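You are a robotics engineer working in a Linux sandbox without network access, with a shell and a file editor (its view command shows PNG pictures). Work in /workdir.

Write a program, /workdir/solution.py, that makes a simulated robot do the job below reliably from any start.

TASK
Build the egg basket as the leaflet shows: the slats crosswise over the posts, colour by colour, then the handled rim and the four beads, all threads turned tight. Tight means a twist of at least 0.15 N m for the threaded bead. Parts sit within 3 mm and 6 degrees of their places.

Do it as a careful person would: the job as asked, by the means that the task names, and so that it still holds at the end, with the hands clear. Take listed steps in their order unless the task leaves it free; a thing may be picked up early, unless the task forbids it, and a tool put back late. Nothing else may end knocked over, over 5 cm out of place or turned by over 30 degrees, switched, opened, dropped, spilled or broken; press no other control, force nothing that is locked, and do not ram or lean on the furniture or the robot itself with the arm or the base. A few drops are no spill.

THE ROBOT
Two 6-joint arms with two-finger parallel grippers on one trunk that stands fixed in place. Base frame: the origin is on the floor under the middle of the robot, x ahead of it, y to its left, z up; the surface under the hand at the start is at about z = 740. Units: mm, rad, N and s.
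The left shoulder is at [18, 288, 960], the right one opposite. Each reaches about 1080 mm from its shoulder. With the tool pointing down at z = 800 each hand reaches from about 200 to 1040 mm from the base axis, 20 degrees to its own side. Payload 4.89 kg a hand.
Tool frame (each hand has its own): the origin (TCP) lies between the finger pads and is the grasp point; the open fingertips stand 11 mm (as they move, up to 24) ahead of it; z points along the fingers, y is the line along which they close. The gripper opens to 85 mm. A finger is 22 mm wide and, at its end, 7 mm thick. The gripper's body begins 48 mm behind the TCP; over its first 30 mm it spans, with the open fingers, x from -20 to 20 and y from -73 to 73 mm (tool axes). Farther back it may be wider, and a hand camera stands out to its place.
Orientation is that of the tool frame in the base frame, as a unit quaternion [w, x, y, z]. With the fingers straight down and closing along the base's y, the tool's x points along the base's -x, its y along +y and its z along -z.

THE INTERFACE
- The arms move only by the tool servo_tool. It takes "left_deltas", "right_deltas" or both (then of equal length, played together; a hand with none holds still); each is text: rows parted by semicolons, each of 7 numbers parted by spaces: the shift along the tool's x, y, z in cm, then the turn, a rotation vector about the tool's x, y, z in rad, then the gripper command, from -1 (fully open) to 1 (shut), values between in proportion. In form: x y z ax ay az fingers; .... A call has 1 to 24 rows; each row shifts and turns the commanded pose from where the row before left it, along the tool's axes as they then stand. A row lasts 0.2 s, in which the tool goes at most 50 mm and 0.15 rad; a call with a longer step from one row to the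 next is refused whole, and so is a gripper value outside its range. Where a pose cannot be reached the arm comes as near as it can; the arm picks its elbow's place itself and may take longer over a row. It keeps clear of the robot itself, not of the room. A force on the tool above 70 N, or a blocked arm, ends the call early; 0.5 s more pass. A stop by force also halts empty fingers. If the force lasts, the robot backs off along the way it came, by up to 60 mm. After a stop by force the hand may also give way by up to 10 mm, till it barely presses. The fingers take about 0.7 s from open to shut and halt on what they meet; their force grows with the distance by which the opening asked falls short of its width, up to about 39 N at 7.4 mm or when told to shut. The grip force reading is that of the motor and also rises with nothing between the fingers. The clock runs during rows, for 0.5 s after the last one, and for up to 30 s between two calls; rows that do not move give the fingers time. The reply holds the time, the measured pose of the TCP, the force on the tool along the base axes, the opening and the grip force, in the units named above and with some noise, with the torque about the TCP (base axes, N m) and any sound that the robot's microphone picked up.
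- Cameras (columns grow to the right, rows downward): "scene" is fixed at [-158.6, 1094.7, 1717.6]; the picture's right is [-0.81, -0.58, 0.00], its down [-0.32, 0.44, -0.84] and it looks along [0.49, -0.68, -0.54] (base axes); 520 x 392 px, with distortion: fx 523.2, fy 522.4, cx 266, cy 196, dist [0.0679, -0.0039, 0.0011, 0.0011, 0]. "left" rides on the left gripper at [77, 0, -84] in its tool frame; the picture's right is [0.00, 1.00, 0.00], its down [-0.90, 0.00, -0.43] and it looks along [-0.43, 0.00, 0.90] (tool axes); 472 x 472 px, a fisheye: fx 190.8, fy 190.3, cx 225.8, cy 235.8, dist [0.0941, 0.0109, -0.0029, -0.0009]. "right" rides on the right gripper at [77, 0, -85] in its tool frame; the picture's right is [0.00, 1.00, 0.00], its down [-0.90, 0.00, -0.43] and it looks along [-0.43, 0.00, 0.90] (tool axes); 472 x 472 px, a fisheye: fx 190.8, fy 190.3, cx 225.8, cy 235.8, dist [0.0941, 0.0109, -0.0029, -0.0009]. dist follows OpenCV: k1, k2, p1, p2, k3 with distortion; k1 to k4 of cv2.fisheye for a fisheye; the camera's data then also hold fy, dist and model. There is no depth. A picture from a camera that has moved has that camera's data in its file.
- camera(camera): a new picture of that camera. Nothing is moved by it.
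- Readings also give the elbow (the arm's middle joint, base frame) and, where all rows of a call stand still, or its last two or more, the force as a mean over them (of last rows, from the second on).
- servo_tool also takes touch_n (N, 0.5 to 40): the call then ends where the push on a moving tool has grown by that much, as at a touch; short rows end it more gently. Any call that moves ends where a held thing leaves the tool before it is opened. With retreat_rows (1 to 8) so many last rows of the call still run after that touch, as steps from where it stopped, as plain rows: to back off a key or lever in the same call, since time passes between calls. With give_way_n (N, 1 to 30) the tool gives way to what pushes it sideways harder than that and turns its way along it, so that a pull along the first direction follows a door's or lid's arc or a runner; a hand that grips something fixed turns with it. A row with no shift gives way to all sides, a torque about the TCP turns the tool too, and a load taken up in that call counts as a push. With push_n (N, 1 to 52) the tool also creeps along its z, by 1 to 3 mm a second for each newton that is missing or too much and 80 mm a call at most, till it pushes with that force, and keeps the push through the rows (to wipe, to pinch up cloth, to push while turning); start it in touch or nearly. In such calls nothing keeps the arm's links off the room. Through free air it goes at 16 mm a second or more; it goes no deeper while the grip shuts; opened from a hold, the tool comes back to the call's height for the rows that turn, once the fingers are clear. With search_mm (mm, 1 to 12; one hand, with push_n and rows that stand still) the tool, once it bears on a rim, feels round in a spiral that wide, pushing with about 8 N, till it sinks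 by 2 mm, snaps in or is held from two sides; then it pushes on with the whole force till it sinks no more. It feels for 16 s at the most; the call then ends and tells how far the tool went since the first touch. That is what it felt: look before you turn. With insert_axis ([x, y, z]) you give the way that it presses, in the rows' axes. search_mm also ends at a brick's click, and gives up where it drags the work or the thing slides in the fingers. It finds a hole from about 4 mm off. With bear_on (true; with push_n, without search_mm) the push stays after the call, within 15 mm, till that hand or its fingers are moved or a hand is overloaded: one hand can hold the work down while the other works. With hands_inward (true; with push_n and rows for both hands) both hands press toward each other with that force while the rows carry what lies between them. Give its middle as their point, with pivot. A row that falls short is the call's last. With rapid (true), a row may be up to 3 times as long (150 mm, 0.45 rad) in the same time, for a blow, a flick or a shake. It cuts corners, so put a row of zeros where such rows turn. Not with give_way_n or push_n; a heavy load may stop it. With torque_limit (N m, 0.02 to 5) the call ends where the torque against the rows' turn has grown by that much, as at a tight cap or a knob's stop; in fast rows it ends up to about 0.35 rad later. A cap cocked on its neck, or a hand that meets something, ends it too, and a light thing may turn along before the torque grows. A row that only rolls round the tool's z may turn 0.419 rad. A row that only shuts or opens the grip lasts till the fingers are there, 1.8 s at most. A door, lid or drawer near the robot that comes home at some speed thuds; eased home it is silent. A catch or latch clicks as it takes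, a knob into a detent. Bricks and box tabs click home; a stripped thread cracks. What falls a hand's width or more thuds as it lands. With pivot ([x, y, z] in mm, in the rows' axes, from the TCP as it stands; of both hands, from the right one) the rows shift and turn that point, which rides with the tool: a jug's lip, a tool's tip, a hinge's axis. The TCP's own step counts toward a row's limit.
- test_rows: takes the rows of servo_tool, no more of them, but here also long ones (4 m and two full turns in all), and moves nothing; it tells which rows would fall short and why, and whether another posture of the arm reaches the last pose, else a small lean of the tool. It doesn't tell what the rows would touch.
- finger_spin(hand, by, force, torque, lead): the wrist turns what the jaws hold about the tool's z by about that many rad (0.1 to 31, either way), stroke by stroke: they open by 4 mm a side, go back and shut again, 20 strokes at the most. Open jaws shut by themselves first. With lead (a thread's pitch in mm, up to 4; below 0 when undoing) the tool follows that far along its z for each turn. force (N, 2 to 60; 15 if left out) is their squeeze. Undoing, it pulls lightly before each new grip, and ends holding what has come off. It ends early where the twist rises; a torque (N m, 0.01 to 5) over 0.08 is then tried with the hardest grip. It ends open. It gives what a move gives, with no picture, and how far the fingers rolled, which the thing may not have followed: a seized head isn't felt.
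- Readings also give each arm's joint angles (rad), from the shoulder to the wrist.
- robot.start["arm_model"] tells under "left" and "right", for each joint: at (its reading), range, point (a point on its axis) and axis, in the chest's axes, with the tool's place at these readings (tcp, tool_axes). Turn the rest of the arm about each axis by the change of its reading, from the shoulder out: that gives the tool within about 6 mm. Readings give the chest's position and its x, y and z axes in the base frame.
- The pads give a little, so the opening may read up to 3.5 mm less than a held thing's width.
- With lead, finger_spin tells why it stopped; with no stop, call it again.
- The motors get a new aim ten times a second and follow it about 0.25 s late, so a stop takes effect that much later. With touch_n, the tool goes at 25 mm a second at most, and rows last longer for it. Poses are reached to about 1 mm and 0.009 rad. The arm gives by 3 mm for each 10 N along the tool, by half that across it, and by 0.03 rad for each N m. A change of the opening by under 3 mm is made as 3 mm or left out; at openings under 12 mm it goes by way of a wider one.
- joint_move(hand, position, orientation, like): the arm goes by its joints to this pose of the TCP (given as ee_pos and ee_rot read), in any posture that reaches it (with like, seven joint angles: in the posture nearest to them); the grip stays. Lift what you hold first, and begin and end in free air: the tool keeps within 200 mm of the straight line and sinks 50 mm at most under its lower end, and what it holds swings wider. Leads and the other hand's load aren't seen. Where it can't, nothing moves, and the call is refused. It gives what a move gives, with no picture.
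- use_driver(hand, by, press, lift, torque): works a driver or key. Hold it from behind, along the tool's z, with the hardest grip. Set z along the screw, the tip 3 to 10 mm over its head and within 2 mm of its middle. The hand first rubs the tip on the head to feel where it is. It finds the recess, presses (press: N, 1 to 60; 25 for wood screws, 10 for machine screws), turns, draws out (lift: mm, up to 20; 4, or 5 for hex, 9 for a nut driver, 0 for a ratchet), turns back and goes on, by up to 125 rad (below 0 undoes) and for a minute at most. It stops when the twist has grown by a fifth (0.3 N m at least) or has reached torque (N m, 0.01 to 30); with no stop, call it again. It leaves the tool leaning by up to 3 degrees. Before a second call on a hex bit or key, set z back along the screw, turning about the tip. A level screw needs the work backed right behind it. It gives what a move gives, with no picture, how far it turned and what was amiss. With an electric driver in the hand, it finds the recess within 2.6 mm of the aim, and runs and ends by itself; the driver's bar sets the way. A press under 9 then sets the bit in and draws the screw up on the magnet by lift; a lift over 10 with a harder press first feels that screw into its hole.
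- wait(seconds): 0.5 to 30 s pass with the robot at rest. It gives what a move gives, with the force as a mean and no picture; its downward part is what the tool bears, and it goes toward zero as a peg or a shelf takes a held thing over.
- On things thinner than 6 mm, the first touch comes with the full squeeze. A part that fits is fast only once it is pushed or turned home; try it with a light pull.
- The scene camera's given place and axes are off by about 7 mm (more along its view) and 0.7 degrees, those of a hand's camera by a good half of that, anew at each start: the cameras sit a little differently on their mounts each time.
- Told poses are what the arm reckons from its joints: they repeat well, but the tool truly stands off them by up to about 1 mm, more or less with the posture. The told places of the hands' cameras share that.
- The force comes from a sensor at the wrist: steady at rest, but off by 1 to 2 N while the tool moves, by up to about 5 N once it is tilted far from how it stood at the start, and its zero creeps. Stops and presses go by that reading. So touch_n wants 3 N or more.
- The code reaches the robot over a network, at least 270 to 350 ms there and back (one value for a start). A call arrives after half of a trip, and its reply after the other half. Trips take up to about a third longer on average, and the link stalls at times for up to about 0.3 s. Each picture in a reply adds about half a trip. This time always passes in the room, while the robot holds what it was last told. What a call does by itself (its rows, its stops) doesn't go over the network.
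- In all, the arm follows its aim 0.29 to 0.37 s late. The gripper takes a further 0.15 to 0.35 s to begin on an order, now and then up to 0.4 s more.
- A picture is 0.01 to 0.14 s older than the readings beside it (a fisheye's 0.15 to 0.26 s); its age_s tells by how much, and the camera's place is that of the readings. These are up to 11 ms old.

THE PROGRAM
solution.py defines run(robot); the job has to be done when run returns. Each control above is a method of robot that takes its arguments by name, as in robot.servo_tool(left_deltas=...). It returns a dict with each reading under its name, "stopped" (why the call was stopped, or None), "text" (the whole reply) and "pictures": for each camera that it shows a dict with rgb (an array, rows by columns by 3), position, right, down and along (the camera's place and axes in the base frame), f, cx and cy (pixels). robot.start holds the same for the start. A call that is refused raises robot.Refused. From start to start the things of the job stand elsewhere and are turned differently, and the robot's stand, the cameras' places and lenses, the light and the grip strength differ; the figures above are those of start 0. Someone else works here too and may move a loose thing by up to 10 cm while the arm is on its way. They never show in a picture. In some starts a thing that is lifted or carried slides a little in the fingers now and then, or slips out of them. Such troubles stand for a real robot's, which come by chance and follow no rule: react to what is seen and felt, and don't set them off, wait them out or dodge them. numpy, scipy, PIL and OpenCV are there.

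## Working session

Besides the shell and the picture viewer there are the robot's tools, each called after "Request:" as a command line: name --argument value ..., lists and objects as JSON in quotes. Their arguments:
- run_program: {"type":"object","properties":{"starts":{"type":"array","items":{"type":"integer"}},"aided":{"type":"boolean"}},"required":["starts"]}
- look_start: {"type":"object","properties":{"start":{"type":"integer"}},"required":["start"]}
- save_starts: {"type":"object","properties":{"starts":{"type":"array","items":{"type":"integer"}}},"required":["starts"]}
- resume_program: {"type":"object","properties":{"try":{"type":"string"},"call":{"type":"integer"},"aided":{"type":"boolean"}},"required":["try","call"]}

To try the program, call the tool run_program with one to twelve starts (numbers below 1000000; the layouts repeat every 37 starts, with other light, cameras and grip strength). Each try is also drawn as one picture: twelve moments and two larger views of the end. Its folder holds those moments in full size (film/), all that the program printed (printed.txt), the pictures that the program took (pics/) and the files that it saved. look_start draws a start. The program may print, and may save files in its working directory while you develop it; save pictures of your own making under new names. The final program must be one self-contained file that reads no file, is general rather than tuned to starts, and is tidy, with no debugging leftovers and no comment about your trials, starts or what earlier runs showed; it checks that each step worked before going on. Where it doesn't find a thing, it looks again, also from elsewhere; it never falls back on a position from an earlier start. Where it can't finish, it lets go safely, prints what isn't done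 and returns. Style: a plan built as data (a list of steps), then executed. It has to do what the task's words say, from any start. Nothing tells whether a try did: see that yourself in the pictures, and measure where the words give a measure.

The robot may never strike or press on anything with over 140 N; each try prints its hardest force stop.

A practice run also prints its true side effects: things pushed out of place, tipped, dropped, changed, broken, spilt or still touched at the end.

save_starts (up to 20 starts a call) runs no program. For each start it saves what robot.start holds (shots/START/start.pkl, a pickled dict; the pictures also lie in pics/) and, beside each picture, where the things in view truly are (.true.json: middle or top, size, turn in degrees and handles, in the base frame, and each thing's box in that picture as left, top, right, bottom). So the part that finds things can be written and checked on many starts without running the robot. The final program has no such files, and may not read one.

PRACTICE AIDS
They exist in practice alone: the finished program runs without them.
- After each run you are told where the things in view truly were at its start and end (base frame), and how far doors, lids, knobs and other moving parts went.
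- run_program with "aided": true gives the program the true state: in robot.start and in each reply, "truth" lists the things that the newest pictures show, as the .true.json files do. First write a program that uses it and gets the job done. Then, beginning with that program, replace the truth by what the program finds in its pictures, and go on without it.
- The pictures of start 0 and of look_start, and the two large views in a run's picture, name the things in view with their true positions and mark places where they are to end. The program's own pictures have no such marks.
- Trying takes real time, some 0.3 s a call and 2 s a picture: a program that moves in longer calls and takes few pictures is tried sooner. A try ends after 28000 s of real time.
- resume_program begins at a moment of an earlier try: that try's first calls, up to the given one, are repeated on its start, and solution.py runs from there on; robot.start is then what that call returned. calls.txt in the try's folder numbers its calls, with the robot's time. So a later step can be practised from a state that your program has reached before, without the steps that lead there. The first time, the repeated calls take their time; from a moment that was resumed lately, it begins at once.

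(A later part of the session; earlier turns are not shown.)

```bash
cd /workdir && cat src/f_job.py
```

```text
# ---------------------------------------------------------------- the job

NOMINAL_TABLE = 740.0
KIT = [(SLAT, "green", 2), (SLAT, "yellow", 2), (SLAT, "pink", 2), (RIM, "white", 1), (BEAD, "blue", 4)]
SURVEY_POSES = [(600, 250, 260, 0.0), (760, 330, 320, 0.45), (720, 50, 320, 0.45)]  # x, y, height, lean
CALIBRATION_POSES = [(-50, 50, 210, 1.0), (0, 0, 125, 1.8), (0, 0, 125, 0.0), (0, 0, 125, -1.8), (50, -50, 210, -1.0)]
WIDE_REACHES = (6.0, 4.0, 2.5, 1.5, 1.2)
AGREES = 0.55
WORK_PLACE = np.array([580.0, 0.0])
IN_HAND = {SLAT: np.array([3, 1, 2, 0.02, 0.05, 0.02]), RIM: np.array([3, 1, 2, 0.02, 0.05, 0.02]),
           BEAD: np.array([2.0, 1, 0, 0, 0, 0])}
SEARCH = [(0, 0), (0, 0), (1.2, 0), (-1.2, 0), (0, 1.2), (0, -1.2), (1.6, 1.6), (-1.6, -1.6), (1.6, -1.6), (-1.6, 1.6)]

THREAD = 6.0           # a bead's thread catches this far above its seat, and sinks 1 mm a turn
STROKE = 1.245         # the roll that the handle leaves room for
BEAD_OPENING = 34.0
SNUG = 0.12            # N m: the end of the free-running thread
TIGHTENING = (0.25, 0.25, 0.25, 0.19, 0.19)  # N m, stroke by stroke; the last ones are for a weak grip


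def stroke_yaw(seat):
    """The tool's yaw, in the board's frame, at which a stroke on this seat's bead begins."""
    x, y = np.sign(seat[:2, 3])
    return y * np.radians(90 - 20 * x) + PI + STROKE / 2


class Job:
    def __init__(self, robot):
        self.robot = robot
        self.left, self.right = self.hands = [Hand(robot, name) for name in ("left", "right")]
        self.table = Table(NOMINAL_TABLE)
        self.board = None
        self.views = []
        self.surveys = 0
        self.turns = {}

    @property
    def parts(self):
        return self.table.parts

    def seated(self):
        return [part for part in self.parts if part.base is not None]

    def load(self, hand):
        return next((part for part in self.parts if part.holder is hand), None)

    # ------------------------------------------------------------ getting about

    def overhead(self, hand, tool):
        """The pose, raised until the gripper and its load pass over everything."""
        load = self.load(hand)
        points = gripper_corners(0.0)
        if load is not None:
            points = np.vstack([points, carry(load.pose, load.shape.points)])
        tallest = self.table.height + (STUD_TOP if load is not None and load.shape is RIM else RIM_HEIGHT)
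        tallest = self.table.obstacles()[:, 2].max(initial=tallest)
        return raised(tool, max(0.0, tallest + 14 - carry(tool, points)[:, 2].min()))

    def rise(self, hand):
        need = self.overhead(hand, hand.aim)[2, 3] - hand.aim[2, 3]
        if need > 3:
            clear = raised(hand.aim, 3.0) if self.load(hand) else backed(hand.aim, min(need, 60.0))
            hand.go(clear, self.overhead(hand, clear), pace=20.0)

    def park(self, hand):
        rest = pointing_down(520, 430 * hand.side, self.table.height + 250)
        if hand.mismatch(rest) > 10:
            self.rise(hand)
            hand.go(rest)

    def travel(self, hand, tool, opening=None, alone=True):
        """Brings the hand to a place high over this pose, with the other hand out of the way."""
        if alone:
            self.park(self.right if hand is self.left else self.left)
        self.rise(hand)
        hand.go(self.overhead(hand, tool), opening=opening, rest=3)

    # ------------------------------------------------------------ seeing

    def survey(self):
        """Takes pictures of the whole table, from other places each time."""
        shift = np.array([(0, 0), (-70, 60), (30, -50), (-40, -40)][self.surveys % 4])
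        yaw = (0.0, 0.4, -0.4)[self.surveys % 3]
        self.surveys += 1
        self.views = []
        for hand in self.hands:
            for x, y, height, lean in SURVEY_POSES:
                tool = pointing_down(x + shift[0], (y + shift[1]) * hand.side, self.table.height + height,
                                     yaw * hand.side, lean)
                self.travel(hand, tool, OPEN)
                self.views.append(hand.look())

    def sketch_parts(self):
        """Places the parts roughly, by their colours alone."""
        survey = Survey(self.views, self.table.height)
        self.table.parts = [Part(shape, colour, pose) for shape, colour, count in [(BOARD, "wood", 1), *KIT]
                            for pose in survey.candidates([(shape, colour, np.eye(4))], PI * (shape is not BEAD),
                                                          count, 0.5)]
        self.table.foreign = survey.foreign(self.parts)

    def refine(self, views, part, reaches=WIDE_REACHES):
        """Fits a part that stands on the table to the views; leaves it as it was if they do not show it."""
        before = part.pose
        fit(views, {part: ON_TABLE * (1, 1, 1, 1, 1, part.shape is not BEAD)}, self.parts, reaches)
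        share = agreement(views, part, self.parts)
        part.pose = raised(part.pose, before[2, 3] - part.pose[2, 3]) if share > AGREES else before
        return share

    def best_fitting(self, part, poses):
        """Gives the part the pose, refined from one of these, that the survey agrees with best."""
        fits = []
        for part.pose in poses:
            fits.append((self.refine(self.views, part), part.pose))
        share, part.pose = max(fits, key=lambda found: found[0], default=(0.0, part.pose))
        return share > AGREES

    def find_parts(self):
        survey = Survey(self.views, self.table.height)
        self.table.parts = self.seated()
        self.find_board(survey)
        for shape, colour, count in KIT:
            count -= sum(part.colour == colour for part in self.parts)
            for pose in survey.candidates([(shape, colour, np.eye(4))], PI * (shape is not BEAD), count + 2):
                part = Part(shape, colour, pose)
                poses = [pose, pose @ flat(0, 0, 0, PI / 2)] if shape is RIM else [pose]
                if count and BOARD.gap(self.board.pose, pose[:2, 3]) > 0 and self.best_fitting(part, poses):
                    self.parts.append(part)
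                    count -= 1
        self.table.foreign = survey.foreign(self.parts)

    def find_board(self, survey):
        pieces = [(BOARD, "wood", np.eye(4))] + [(part.shape, part.colour, part.pose) for part in self.seated()]
        known = self.board is not None
        self.board = self.board or Part(BOARD, "wood", np.eye(4))
        self.parts.append(self.board)
        if known and self.best_fitting(self.board, [self.board.pose]):
            return
        if not self.best_fitting(self.board, survey.candidates(pieces, PI if self.seated() else PI / 2, 3, 0.15)):
            raise Trouble("the floor board is not to be seen")
        if not self.seated() and survey.grain_is_crosswise(self.board.pose):
            self.board.pose = self.board.pose @ flat(0, 0, 0, PI / 2)
        if self.seated() and abs(yaw_of(self.board.pose)) > PI / 2:
            self.board.pose = self.board.pose @ HALF_TURN

    def confirm(self, hand, part):
        if self.refine([hand.look()], part) <= AGREES:
            raise Trouble(f"the {part} is not where it was")

    # ------------------------------------------------------------ taking and leaving

    def take(self, transfer):
        hand, part, grasp = transfer.hand, transfer.part, transfer.grasp
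        part.pose = transfer.start
        self.travel(hand, backed(part.pose @ grasp.tool, 60), grasp.opening)
        self.confirm(hand, part)
        hand.go(*[backed(part.pose @ grasp.tool, by) for by in (60, 35)], touch_n=5, rest=3)
        self.confirm(hand, part)
        hand.go(*[backed(part.pose @ grasp.tool, by) for by in (25, 0)], touch_n=5)
        hand.grip(0)
        if not -4.0 < hand.opening - grasp.width < 2.0:
            raise Trouble(f"the fingers closed to {hand.opening} mm on the {part}")
        part.pose, part.holder = inverse(hand.pose) @ part.pose, hand
        self.rise(hand)

    def let_go(self, hand, part, pose, base=None):
        hand.grip(hand.opening + 15)
        part.pose, part.holder, part.base = pose, None, base
        self.rise(hand)

    def set_down(self, hand, part, goal):
        tool = goal @ inverse(part.pose)
        self.travel(hand, tool)
        hand.move(raised(tool, -3), touch_n=5, pace=5.0)
        self.check_load(hand, part)
        self.let_go(hand, part, goal)

    def check_load(self, hand, part):
        if hand.opening < 3.0:
            raise Trouble(f"the {part} slipped out of the fingers")

    def handy_places(self, part, hands):
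        """Free places near the part where these hands can take it from straight above."""
        reach = np.min([length(GRID - hand.shoulder[:2]) for hand in hands], axis=0)
        allowed = (reach < 820) & (GRID[..., 0] > 440) & (np.abs(GRID[..., 1]) < 380)
        return self.table.free_places(part, allowed, part.place()[:2, 3], [yaw_of(part.place())], 55.0)

    def relocate(self, part, places):
        for place in places[:30:3]:
            transfer = self.table.best_transfer(self.hands, part, alike_poses(part.shape, place), False)
            if transfer is not None:
                self.take(transfer)
                self.set_down(transfer.hand, part, transfer.goal)
                self.confirm(transfer.hand, part)
                return
        raise Trouble(f"neither hand can move the {part}")

    def recover(self):
        """Empties and clears both hands, then takes stock of the table anew."""
        self.free_hands()
        self.survey()
        if self.board is None:
            self.sketch_parts()
        else:
            self.find_parts()

    def free_hands(self):
        for hand in self.hands:
            part = self.load(hand)
            if part is not None:
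                hand.grip(0)
                if hand.opening < 3.0:
                    self.let_go(hand, part, flat(*hand.pose[:2, 3], self.table.height))
                else:
                    place = self.handy_places(part, [hand])[0]
                    self.set_down(hand, part, place)
            elif hand.asked < hand.opening + 1:
                hand.grip(hand.opening + 10)
        for hand in self.hands:
            self.rise(hand)

    # ------------------------------------------------------------ the steps

    def look_round(self):
        self.survey()
        self.sketch_parts()

    def feel_table(self):
        hand = self.left
        spot = self.handy_places(Part(BEAD, "", flat(*WORK_PLACE, 0)), [hand])[0]
        tool = pointing_down(*spot[:2, 3], self.table.height + fingertip(0.0))
        self.travel(hand, tool, 0.0)
        hand.go(raised(tool, 40), touch_n=5)
        if not hand.move(raised(tool, -40), touch_n=4, pace=3.0):
            raise Trouble("the fingers did not meet the table")
        height = hand.pose[2, 3] - fingertip(0.0)
        self.rise(hand)
        for part in self.parts:
            part.pose = raised(part.pose, height - self.table.height)
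        self.table.height = height

    def calibrate(self, hand):
        """Finds how the hand's camera really sits, from views all round a slat."""
        slats = [part for part in self.parts if part.shape is SLAT]
        if not slats:
            raise Trouble("no slat is to be seen")
        centre = min(slats, key=lambda slat: length(slat.pose[:2, 3] - (620, 200 * hand.side)))
        heading = hand.heading(centre.pose @ DOWN)
        views = []
        for x, y, height, yaw in CALIBRATION_POSES:
            self.travel(hand, frame((x, y, height)) @ pointing_down(*centre.pose[:3, 3], heading + yaw), OPEN)
            views.append(hand.look())
        near = {part: ON_TABLE for part in self.parts
                if part.shape in (SLAT, BOARD) and apart(part.pose, centre.pose) < 220}
        far_views = [view for view in self.views if view.hand is hand] + [views[0], views[-1]]
        fit(far_views, near, self.parts, (6.0, 4.0, 2.5), hand)
        fit(views, near, self.parts, (6.0, 4.0, 2.5, 1.5, 1.2, 1.2), hand)
        if agreement(views, centre, self.parts) < 0.65:
            hand.mount_error = np.zeros(6)
            raise Trouble(f"the {hand.name} camera's views do not agree")

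    def place_board(self):
        """Sets the board square to the robot, where both hands can work on it."""
        board, offset = self.board, GRID - WORK_PLACE
        board.pose = min(alike_poses(BOARD, board.pose), key=lambda pose: abs(yaw_of(pose)))
        if abs(yaw_of(board.pose)) > 0.25 or (np.abs(board.pose[:2, 3] - WORK_PLACE) > (140, 100)).any():
            allowed = (np.abs(offset) < (125, 90)).all(-1)
            self.relocate(board, self.table.free_places(board, allowed, WORK_PLACE, [0.0, 0.18, -0.18], 40.0))
            board.pose = min(alike_poses(BOARD, board.pose), key=lambda pose: abs(yaw_of(pose)))

    def mount(self, shape, colour, seat):
        """Takes a loose part of this kind and puts it over the posts."""
        loose = [part for part in self.parts if part.colour == colour and part.base is None]
        if not loose:
            raise Trouble(f"no {colour} {shape.name} is to be seen")
        if shape is BEAD:
            seats = [seat @ flat(0, 0, 0, stroke_yaw(seat) - share * STROKE) for share in (0, 0.3, 0.6)]
        else:
            seats = alike_poses(shape, seat)

        def best_transfer():
            goals = [self.board.pose @ pose for pose in seats]
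            transfers = [self.table.best_transfer(self.hands, part, goals, True) for part in loose]
            return min(filter(None, transfers), key=lambda transfer: transfer.cost, default=None)

        transfer = best_transfer()
        if transfer is None:
            nearest = min(loose, key=lambda part: apart(part.pose, self.board.pose))
            self.relocate(nearest, self.handy_places(nearest, self.hands))
            transfer = best_transfer()
        if transfer is None:
            raise Trouble(f"neither hand can take a {colour} {shape.name}")
        seat = inverse(self.board.pose) @ transfer.goal
        self.take(transfer)
        self.put_on(transfer.hand, transfer.part, seat)
        self.check_seated(transfer.hand, transfer.part)

    def sight(self, hand, part, with_board=True):
        """Measures the held part and the basket in one picture."""
        view, held, before = hand.look(), part.pose, self.board.pose
        fit([view], {part: IN_HAND[part.shape]}, self.parts)
        slide = length((part.pose - held)[:3, 3])
        if agreement([view], part, self.parts) < AGREES or (part.shape is BEAD and slide > 1.5):
            part.pose = held
            raise Trouble(f"the {part} has slid in the fingers")
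        if with_board and self.refine([view], self.board, WIDE_REACHES[1:]) <= AGREES:
            raise Trouble("the basket is not where it was")

    def put_on(self, hand, part, seat):
        studs = STUD_TOP - seat[2, 3]
        home = THREAD if part.shape is BEAD else 0.0

        def tool(height, shift=(0, 0)):
            return frame((*shift, height)) @ self.board.pose @ seat @ inverse(part.pose)

        def height_now():
            return part.place()[2, 3] - (self.board.pose @ seat)[2, 3]

        aside = (0, 150 * hand.side * (part.shape is RIM))  # straight over the basket, the rim hides it
        self.travel(hand, tool(0, aside))
        hand.go(tool(studs + 26, aside), touch_n=5, rest=3)
        self.sight(hand, part)
        hand.go(tool(studs + 26), tool(studs + 6), touch_n=5 if part.shape is not RIM else 8, rest=3)
        self.sight(hand, part, part.shape is SLAT)
        height = studs + 4
        for shift in SEARCH:
            hand.go(tool(height, shift), pace=4.0)
            hand.move(tool(home - 2.5, shift), touch_n=5, pace=2.0 if part.shape is BEAD else 4.0)
            self.check_load(hand, part)
            if height_now() < home + 2.7:
                break
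            height = height_now() + 2.0
            hand.go(raised(hand.aim, 2.0), pace=4.0, rest=3)
            if height > studs:
                self.sight(hand, part, part.shape is SLAT)
        else:
            raise Trouble(f"the {part} does not go over the posts")
        if part.shape is BEAD:
            hand.go(tool(home - 1.5, shift), rolled(tool(home - 1.5, shift), 0.4))
            self.turns[part] = 0.0
        self.let_go(hand, part, raised(seat, home), self.board)

    def check_seated(self, hand, part):
        for shift in ((0, 0, 0), (-60, 60 * hand.side, 20)):
            hand.go(frame(shift) @ hand.aim)
            view = hand.look()
            self.refine([view], self.board)
            if agreement([view], part, self.parts) > 0.45:
                return
        self.parts.remove(part)
        raise Trouble(f"the {part} is not on its seat")

    def screw_down(self, seats):
        """Turns two opposite beads tight, one with each hand, so that each hand steadies the basket for the other."""
        beads, starts = {}, {}
        for hand, seat in zip(self.hands, seats):
            beads[hand] = min(self.turns, key=lambda bead: apart(bead.pose, seat))
            grasp = raised(seat, 1.0) @ flat(0, 0, 0, stroke_yaw(seat)) @ GRASPS[BEAD][0].tool
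            self.travel(hand, self.board.pose @ grasp, BEAD_OPENING + 6, alone=hand is self.left)
            hand.go(raised(self.board.pose @ grasp, 45), touch_n=5, rest=3)
            self.confirm(hand, self.board)
            starts[hand] = self.board.pose @ grasp
            hand.go(raised(starts[hand], 30), starts[hand], touch_n=5)
        for hand in self.hands:
            self.regrip(hand, starts[hand])
        self.spin_down(beads, starts)
        for hand in self.hands:
            self.tighten(hand, starts[hand])
        play({hand: [(hand.aim, BEAD_OPENING + 4)] for hand in self.hands})
        for hand in self.hands:
            self.rise(hand)

    def regrip(self, hand, start):
        if hand.mismatch(start) > 3:
            hand.grip(BEAD_OPENING)
            hand.go(start)
        hand.grip(0)
        if not 22.0 < hand.opening < 28.0:
            raise Trouble(f"the {hand.name} hand does not hold its bead")

    def spin_down(self, beads, starts):
        """Strokes each bead down its thread until it is snug; a hand that is done holds on."""
        running = list(self.hands)
        while running:
            strokes = {hand: 3 * [(rolled(starts[hand], STROKE * third / 3), BEAD_OPENING * is_open)
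                                  for is_open, thirds in enumerate(((0, 1, 2, 3), (3, 2, 1, 0))) for third in thirds]
                       for hand in running}
            stop = play(strokes, torque_limit=SNUG)
            for hand in running:
                bead = beads[hand]
                self.turns[bead] += (1.5 if stop else 3) * STROKE / (2 * PI)
                bead.pose[2, 3] = BEAD_SEAT + max(0.0, THREAD - self.turns[bead])
                if self.turns[bead] > THREAD + 4:
                    self.turns[bead] = 0.0
                    raise Trouble("a bead turns without getting tight")
            if stop and "torque" not in stop:
                raise Trouble(f"the strokes were stopped: {stop}")
            if stop:
                for hand in running:
                    self.regrip(hand, starts[hand])
                running = [hand for hand in running if len(running) > 1 and hand.name not in stop]

    def tighten(self, hand, start):
        for torque in TIGHTENING:
            self.regrip(hand, start)
            slow = [(rolled(start, STROKE * k / 20), 0.0) for k in range(1, 21)]
            stop = play({hand: slow}, torque_limit=torque)
            if stop and "torque" in stop:
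                return
        raise Trouble("a bead does not get tight")

    def check_basket(self):
        """Looks at the finished basket from both sides."""
        views = []
        for hand, x in product(self.hands, (60, -20)):
            tool = self.board.pose @ pointing_down(x, 60 * hand.side, 0, -hand.side * 1.0)
            self.travel(hand, tool, OPEN)
            views.append(hand.look())
        if self.refine(views, self.board) <= AGREES:
            raise Trouble("the basket is not where it was")
        for bead in self.turns:
            fit(views, {bead: np.array([0, 0, 4.0, 0, 0, 0])}, self.parts)
            if agreement(views, bead, self.parts) < 0.45 or bead.pose[2, 3] > BEAD_SEAT + 3.0:
                raise Trouble("a bead is not down on the rim")

    # ------------------------------------------------------------ running the plan

    def carry_out(self, step, tries=7):
        for attempt in range(tries):
            try:
                if attempt:
                    self.recover()
                step.action(*step.arguments)
                return True
            except (Trouble, self.robot.Refused) as trouble:
                print(f"{step.name}: {trouble}")
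        return False

    def withdraw(self):
        for action in (self.free_hands, lambda: self.park(self.left), lambda: self.park(self.right)):
            try:
                action()
            except (Trouble, self.robot.Refused) as trouble:
                print(f"clearing the hands: {trouble}")


@dataclass
class Step:
    name: str
    action: object
    arguments: tuple = ()


def make_plan(job):
    plan = [Step("look over the table", job.look_round), Step("feel the table's height", job.feel_table)]
    plan += [Step(f"check the {hand.name} camera", job.calibrate, (hand,)) for hand in job.hands]
    plan += [Step("find the parts", job.find_parts), Step("set the floor board in place", job.place_board)]
    for (layer, colour), (which, side) in product(enumerate(("green", "yellow", "pink")), (("first", 1), ("second", -1))):
        seat = flat(0, 0, BOARD_TOP + layer * SLAT_HEIGHT, layer % 2 * PI / 2) @ flat(0, side * POST, 0)
        plan.append(Step(f"lay the {which} {colour} slat", job.mount, (SLAT, colour, seat)))
    plan.append(Step("put on the handled rim", job.mount, (RIM, "white", flat(0, 0, BOARD_TOP + 3 * SLAT_HEIGHT))))
    corners = {"near left": (-POST, POST), "far right": (POST, -POST),
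               "far left": (POST, POST), "near right": (-POST, -POST)}
    seats = {name: flat(x, y, BEAD_SEAT) for name, (x, y) in corners.items()}
    plan += [Step(f"start the {name} bead", job.mount, (BEAD, "blue", seat)) for name, seat in seats.items()]
    plan += [Step(f"tighten the {left} and {right} beads", job.screw_down, ((seats[left], seats[right]),))
             for left, right in (("near left", "far right"), ("far left", "near right"))]
    return plan + [Step("check the finished basket", job.check_basket)]


def run(robot):
    job = Job(robot)
    plan = make_plan(job)
    for index, step in enumerate(plan):
        if not job.carry_out(step):
            print("Not done: " + "; ".join(rest.name for rest in plan[index:]))
            break
    else:
        print("The basket is built and all four beads are tight.")
    job.withdraw()
```

```bash
cd /workdir && cat src/a_geometry.py src/d_hand.py
```

```text
"""Builds the egg basket: three layers of slats, the handled rim and four threaded beads.

Parts are found by colour in the hand cameras' pictures and placed exactly by fitting their
known outlines to the pictures' edges. Lengths are in mm, angles in rad, poses are 4 x 4 matrices.
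"""
from dataclasses import dataclass
from itertools import product

import cv2
import numpy as np
from scipy.ndimage import gaussian_filter1d
from scipy.spatial.transform import Rotation

PI = np.pi

# The kit. Every part has its origin in the middle of its underside.
POST = 52.0            # posts and holes lie this far from the middle
BOARD_TOP = 9.0
SHOULDER_TOP = 52.0    # where a wooden post ends and its threaded stud begins
STUD_TOP = 63.0
SLAT_HEIGHT = 12.0
RIM_HEIGHT = 98.0
BEAD_HEIGHT = 24.0
BEAD_SEAT = 53.0       # the top of the rim's plate in the finished basket
HOLE_RADIUS = 4.75
CORNERS = [(sx * POST, sy * POST) for sx, sy in product((1, -1), repeat=2)]


class Trouble(Exception):
    """A step did not work out."""


# ---------------------------------------------------------------- poses

def frame(position=(0, 0, 0), turn=(0, 0, 0)):
    pose = np.eye(4)
    pose[:3, :3] = Rotation.from_rotvec(turn).as_matrix()
    pose[:3, 3] = position
    return pose


def flat(x, y, z, yaw=0.0):
    return frame((x, y, z), (0, 0, yaw))


def twist(six):
    return frame(six[:3], six[3:])


def inverse(pose):
    return np.linalg.inv(pose)


def carry(pose, points):
    return np.asarray(points, float) @ pose[:3, :3].T + pose[:3, 3]


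def turn_of(pose):
    return Rotation.from_matrix(pose[:3, :3]).as_rotvec()


def yaw_of(pose):
    return np.arctan2(-pose[0, 1], pose[1, 1])


def lean_of(pose):
    """The angle between the pose's z axis and the upward direction."""
    return np.arccos(np.clip(pose[2, 2], -1, 1))


def raised(pose, by):
    return frame((0, 0, by)) @ pose


def backed(tool, by):
    return tool @ frame((0, 0, -by))


def rolled(tool, angle):
    return tool @ frame(turn=(0, 0, angle))


def wrap(angle, period=2 * PI):
    return (angle + period / 2) % period - period / 2


def length(vectors):
    return np.linalg.norm(vectors, axis=-1)


def unit(vectors):
    return vectors / (length(vectors)[..., None] + 1e-12)


def apart(one, other):
    """The level distance between two poses."""
    return length(one[:2, 3] - other[:2, 3])


DOWN = frame(turn=(0, PI, 0))
HALF_TURN = flat(0, 0, 0, PI)
UP = np.array([0.0, 0.0, 1.0])


def pointing_down(x, y, z, yaw=0.0, lean=0.0):
    """A tool pose with the fingers down, or leaning away from the camera's side."""
    return flat(x, y, z, yaw) @ frame(turn=(0, -lean, 0)) @ DOWN


# ---------------------------------------------------------------- shapes

@dataclass
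class Block:
    """A box that stands for some solid piece; a piece hides no edge of its own group."""
    pose: np.ndarray
    half: np.ndarray
    group: int = 0

    def distance(self, points):
        beyond = np.abs(carry(inverse(self.pose), points)) - self.half
        return length(np.maximum(beyond, 0)) + np.minimum(beyond.max(-1), 0)

    def hides(self, points, eye, margin):
        back = inverse(self.pose)
        start = carry(back, points)
        way = carry(back, eye) - start + 1e-9
        one, other = (-self.half - margin - start) / way, (self.half + margin - start) / way
        enter, leave = np.minimum(one, other).max(1), np.maximum(one, other).min(1)
        return (enter < leave) & (leave > 0) & (enter < 1)

    def points(self, spacing=6.0):
        axes = [np.linspace(-h, h, int(np.ceil(2 * h / spacing)) + 1) for h in self.half]
        return carry(self.pose, np.stack(np.meshgrid(*axes), -1).reshape(-1, 3))


def box(low, high, group=0):
    low, high = np.array(low, float), np.array(high, float)
    return Block(frame((low + high) / 2), np.abs(high - low) / 2, group)


def edge(points, tangents, weight=1.0, group=0):
    """Edge samples as rows of point, tangent, weight and group."""
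    rows = np.empty((len(points), 8))
    rows[:, :3], rows[:, 3:6], rows[:, 6], rows[:, 7] = points, tangents, weight, group
    return rows


def along(start, end, spacing):
    start, end = np.array(start, float), np.array(end, float)
    count = max(2, round(length(end - start) / spacing))
    return start + np.linspace(0, 1, count)[:, None] * (end - start), unit(end - start)


def wall_edges(start, end, height, eye, spacing=5.0):
    """The upper and, if the wall is in view, the lower edge of a wall that faces to the right."""
    foot, tangent = along((*start, 0), (*end, 0), spacing)
    top = foot + height * UP
    outward = np.cross(tangent, UP)
    if (eye - top[0]) @ outward <= 0:
        return [edge(top, tangent)]
    width = length(np.cross(unit(top - eye), unit(foot - eye)) @ tangent[:, None])
    weight = np.where((width > 0.002) & (width < 0.016), 0.3, 0.8)
    return [edge(top, tangent, weight), edge(foot, tangent, weight)]


def ring_edge(x, y, z, radius, weight=1.0, count=12):
    angle = np.arange(count) * 2 * PI / count
    spoke = np.stack([np.cos(angle), np.sin(angle), 0 * angle], 1)
    return edge((x, y, z) + radius * spoke, np.cross(UP, spoke), weight)


def rod_edges(x, y, radius, low, high, eye, group, weight=1.0):
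    side = radius * unit(np.cross(UP, eye - (x, y, 0)))
    return [edge(*along((x, y, low) + s * side, (x, y, high) + s * side, 3.0), weight, group)
            for s in (1, -1)]


def quarter_turns(points):
    return [carry(flat(0, 0, 0, k * PI / 2), points) for k in range(4)]


def board_outline(eye, rounding=2.0):
    edges = []
    inner = 66 - rounding
    for start, end in quarter_turns([(inner, -60, 0), (inner, 60, 0)]):
        core, tangent = along(start, end, 4.0)
        outward = np.cross(tangent, UP)
        side_seen = (eye - start) @ outward > rounding
        core[:, 2] = rounding if side_seen else BOARD_TOP - rounding
        normal = unit(np.cross(tangent, eye - core))
        edges.append(edge(core + rounding * normal, tangent, 0.6 if side_seen else 1.0))
    for group, (x, y) in enumerate(CORNERS, 1):
        edges += rod_edges(x, y, 4.0, BOARD_TOP + 5, SHOULDER_TOP - 2, eye, group)
        edges += rod_edges(x, y, 3.0, SHOULDER_TOP + 3, STUD_TOP - 2, eye, group, 0.7)
    return edges


def slat_outline(eye):
    edges = []
    for s in (1, -1):
        edges += wall_edges((63 * s, 9 * s), (-63 * s, 9 * s), SLAT_HEIGHT, eye)
        edges += wall_edges((66 * s, -6 * s), (66 * s, 6 * s), SLAT_HEIGHT, eye, 3.0)
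        edges.append(ring_edge(s * POST, 0, SLAT_HEIGHT, HOLE_RADIUS))
    return edges


def rim_outline(eye):
    edges = [ring_edge(x, y, 8, HOLE_RADIUS) for x, y in CORNERS]
    for s in (1, -1):
        for start, end in [((63, 63), (-63, 63)), ((-38, 41), (38, 41)), ((41, 38), (41, -38)),
                           ((63, -38), (63, 38)), ((66, 44), (66, 60)), ((66, -60), (66, -44))]:
            edges += wall_edges(s * np.array(start), s * np.array(end), 8, eye, 6.0)
        angle = np.linspace(0, PI, 25)
        spoke = np.stack([np.cos(angle), 0 * angle, np.sin(angle)], 1)
        arch = (0, 8 * s, 44) + 54 * spoke
        seen = ((eye - arch) * spoke).sum(1) > 5
        edges.append(edge(arch[seen], np.cross((0, 1, 0), spoke[seen]), 0.7, 1))
    return edges


BEAD_PROFILE = np.array([(12.7, 5.0), (11.7, 8.0), (9.3, 10.5), (7.0, 12.0)])  # radius, height from the middle


def bead_outline(eye, count=32):
    middle = np.array([0, 0, BEAD_HEIGHT / 2])
    sight = unit(eye - middle)
    across = unit(np.cross(sight, (0.6, 0.8, 0.0) if abs(sight[2]) > 0.99 else UP))
    angle = (np.arange(count)[:, None] + 0.5) * 2 * PI / count
    spoke = np.cos(angle) * across + np.sin(angle) * np.cross(sight, across)
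    slant = 14.0 / length(eye - middle)
    normal = np.sqrt(1 - slant ** 2) * spoke + slant * sight
    farthest = (np.stack([length(normal[:, :2]), np.abs(normal[:, 2])], 1) @ BEAD_PROFILE.T).argmax(1)
    radius, height = BEAD_PROFILE[farthest].T
    points = np.column_stack([radius[:, None] * unit(normal[:, :2]), height * np.sign(normal[:, 2])])
    face = ring_edge(0, 0, BEAD_HEIGHT * (sight[2] > 0), BEAD_PROFILE[-1, 0], count=16)
    near_half = face[:, :2] @ sight[:2] > -1.0
    return [edge(middle + points, np.cross(sight, spoke)), face[near_half]]


def arch_blocks():
    legs = [box((50 * s, -8, 8), (54 * s, 8, 44), 1) for s in (1, -1)]
    bow = [Block(frame((0, 0, 44), (0, -a, 0)) @ frame((52, 0, 0)), np.array([2.0, 8.0, 8.5]), 1)
           for a in (np.arange(10) + 0.5) * PI / 10]
    return legs + bow


class Shape:
    def __init__(self, name, outline, blocks):
        self.name, self.outline, self.blocks = name, outline, blocks
        self.points = np.vstack([block.points() for block in blocks])
        self.half = self.points[:, :2].max(0)

    def gap(self, pose, points):
        """How far level points lie outside the rectangle round the shape at this pose."""
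        beyond = np.abs((points - pose[:2, 3]) @ flat(0, 0, 0, yaw_of(pose))[:2, :2]) - self.half
        return length(np.maximum(beyond, 0)) + np.minimum(beyond.max(-1), 0)


BOARD = Shape("board", board_outline,
              [box((-66, -66, 0), (66, 66, BOARD_TOP))]
              + [box((x - 3.5, y - 3.5, BOARD_TOP), (x + 3.5, y + 3.5, STUD_TOP), group)
                 for group, (x, y) in enumerate(CORNERS, 1)])
SLAT = Shape("slat", slat_outline, [box((-66, -9, 0), (66, 9, SLAT_HEIGHT))])
RIM = Shape("rim", rim_outline,
            [box((-66, 41 * s, 0), (66, 63 * s, 8)) for s in (1, -1)]
            + [box((41 * s, -41, 0), (63 * s, 41, 8)) for s in (1, -1)] + arch_blocks())
BEAD = Shape("bead", bead_outline,
             [Block(flat(0, 0, 12, a), np.array([12.0, 5.0, 12.0])) for a in np.arange(4) * PI / 4])


def fingertip(opening):
    """How far the fingertips stand ahead of the TCP; they swing on 57.5 mm links."""
    return np.sqrt(57.5 ** 2 - (opening / 2 - 5.5) ** 2) - 33.0


def finger_blocks(opening):
    """The fingers, their links and the palm, in the tool frame."""
    gap, tip = opening / 2, fingertip(opening)
    blocks = [box((-20, -45, -54), (20, 45, -70)), box((-38, -45, -62), (38, 45, -150))]
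    for s in (1, -1):
        blocks += [box((-11, s * gap, tip), (11, s * (gap + 8), tip - 20)),
                   box((-11, s * gap, tip - 20), (11, s * (gap + 14), tip - 38)),
                   box((-14, s * gap, tip - 38), (14, s * (gap + 22), tip - 46)),
                   box((-20, s * (gap - 2), tip - 46), (20, s * (gap + 20), -62))]
        wrist = np.array([0, s * (gap + 26), tip - 51])
        knuckle = np.array([0, s * (58 + opening / 20), -65 - opening / 4])
        way = wrist - knuckle
        blocks.append(Block(frame((wrist + knuckle) / 2, (-np.arctan2(way[1], way[2]), 0, 0)),
                            np.array([14.0, 7.0, length(way) / 2 + 6])))
    return blocks


CAMERA_BLOCK = box((30, -24, -66), (100, 24, -125))


@dataclass(eq=False)
class Part:
    """A part's pose is given in the tool frame of its holder, in the frame of its base,
    or else in the robot's base frame."""
    shape: Shape
    colour: str
    pose: np.ndarray
    holder: object = None
    base: object = None

    def place(self, tool=None):
        if self.holder is not None:
            return (self.holder.pose if tool is None else tool) @ self.pose
        return self.pose if self.base is None else self.base.pose @ self.pose

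    def points(self):
        return carry(self.place(), self.shape.points)

    def __str__(self):
        return f"{self.colour} {self.shape.name}"


# ---------------------------------------------------------------- the arms

OPEN = 85.0


def reading_pose(reply, name):
    w, x, y, z = reply[name + "_ee_rot"]
    return frame(reply[name + "_ee_pos"], Rotation.from_quat((x, y, z, w)).as_rotvec())


class Hand:
    """One arm with its gripper and camera. `aim` follows the pose that the rows have commanded."""

    def __init__(self, robot, name):
        self.robot, self.name = robot, name
        self.side = 1 if name == "left" else -1
        self.note(robot.start)
        self.aim = self.pose
        self.asked = self.opening
        self.mount = inverse(self.pose) @ camera_pose(robot.start["pictures"][name])
        self.mount_error = np.zeros(6)
        model = robot.start["arm_model"][name]
        joints, normal = np.array(model["point"]), np.array(model["axis"][1])
        self.shoulder = joints[0] + robot.start["chest position"]
        self.plane_offset = (joints[5] - joints[0]) @ normal
        self.arm_length = sum(length(np.cross(joints[b] - joints[a], normal)) for a, b in ((1, 3), (3, 4)))
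        tool_z = np.array(model["tool_axes"][2])
        self.hand_length = (model["tcp"] - joints[5]) @ tool_z
        self.wrist_length = length(np.cross(model["tcp"] - joints[5], tool_z))

    def note(self, reply):
        self.pose = reading_pose(reply, self.name)
        self.opening = reply[self.name + "_grip_width"]
        self.force = np.array(reply[self.name + "_wrist_force"], float)
        self.torque = np.array(reply[self.name + "_torque"], float)

    def heading(self, tool):
        """The direction of the arm's plane when the tool is at this pose."""
        x, y, _ = carry(tool, (0, 0, -self.hand_length)) - self.shoulder
        return np.arctan2(y, x) - np.arcsin(np.clip(self.plane_offset / np.hypot(x, y), -1, 1))

    def roll(self, tool):
        """How far the last joint stands from the middle of its range at this pose."""
        return wrap(yaw_of(tool) - self.heading(tool))

    def spare_reach(self, tool):
        heading = self.heading(tool)
        normal = np.array([-np.sin(heading), np.cos(heading), 0])
        wrist = carry(tool, (0, 0, -self.hand_length))
        wrist = wrist - self.wrist_length * unit(np.cross(tool[:3, 2], normal))
        return self.arm_length - length(np.cross(wrist - self.shoulder, normal))

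    def within_reach(self, tool):
        """The pose, drawn toward the shoulder if the arm is too short for it."""
        inward = unit((self.shoulder - tool[:3, 3]) * (1, 1, 0))
        return frame(1.1 * max(0.0, 8.0 - self.spare_reach(tool)) * inward) @ tool

    def path(self, start, end, pace):
        """Poses from start to end, a row apart, that turn the last joint within its range."""
        swing = self.heading(end) + self.roll(end) - self.heading(start) - self.roll(start)
        rest = turn_of(inverse(start) @ flat(0, 0, 0, -swing) @ end)
        way = end[:3, 3] - start[:3, 3]
        count = max(1, int(np.ceil(max(length(way) / pace, (abs(swing) + length(rest)) / 0.145))))
        poses = []
        for share in np.arange(1, count + 1) / count:
            pose = flat(0, 0, 0, share * swing) @ start @ frame(turn=share * rest)
            pose[:3, 3] = start[:3, 3] + share * way
            poses.append(self.within_reach(pose))
        return poses

    def rows(self, steps):
        rows, before = [], self.aim
        for after, opening in steps:
            step = inverse(before) @ after
            numbers = [*step[:3, 3] / 10, *turn_of(step), 1 - 2 * min(opening, OPEN) / OPEN]
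            rows.append(" ".join(f"{number:.5f}" for number in numbers))
            before = after
        return ";".join(rows)

    def mismatch(self, pose):
        step = inverse(pose) @ self.pose
        return length(step[:3, 3]) + 60 * length(turn_of(step))

    def trust_reading(self):
        """Draws the aim to within the arm's usual error of where the tool really stands."""
        shift = self.pose[:3, 3] - self.aim[:3, 3]
        turn = turn_of(self.pose @ inverse(self.aim))
        aim = frame(turn=turn - np.clip(turn, -0.006, 0.006)) @ self.aim
        aim[:3, 3] = self.aim[:3, 3] + shift - np.clip(shift, -0.6, 0.6)
        self.aim = aim

    def move(self, *targets, opening=None, pace=40.0, rest=2, **options):
        """Moves through the targets; returns why it stopped short, or None."""
        poses = []
        for start, end in zip((self.aim, *targets), targets):
            poses += self.path(start, end, pace)
        poses += poses[-1:] * rest
        opening = self.asked if opening is None else opening
        stop = play({self: [(pose, opening) for pose in poses]}, **options)
        if not stop and self.mismatch(poses[-1]) > 8:
            return "the pose was not reached"
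        return stop

    def go(self, *targets, **options):
        """A move that must not be stopped."""
        stop = self.move(*targets, **options)
        if stop:
            raise Trouble(f"the {self.name} arm did not get through: {stop}")

    def grip(self, opening):
        play({self: [(self.aim, opening)]})

    def look(self):
        return View(self.robot.camera(camera=self.name)["pictures"][self.name], self)


def play(moves, **options):
    """Plays each hand's steps (a pose and an opening a row) together; returns why they stopped, or None."""
    lead = next(iter(moves))
    for first in range(0, len(moves[lead]), 24):
        chunks = {hand: steps[first:first + 24] for hand, steps in moves.items()}
        reply = lead.robot.servo_tool(**{hand.name + "_deltas": hand.rows(chunk) for hand, chunk in chunks.items()},
                                      **options)
        for hand, chunk in chunks.items():
            hand.note(reply)
            passed = [hand.aim] + [pose for pose, _ in chunk]
            hand.aim = min(passed, key=hand.mismatch) if reply["stopped"] else passed[-1]
            hand.asked = chunk[-1][1]
        if reply["stopped"]:
            break
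    for hand in moves:
        hand.trust_reading()
    return reply["stopped"]
```

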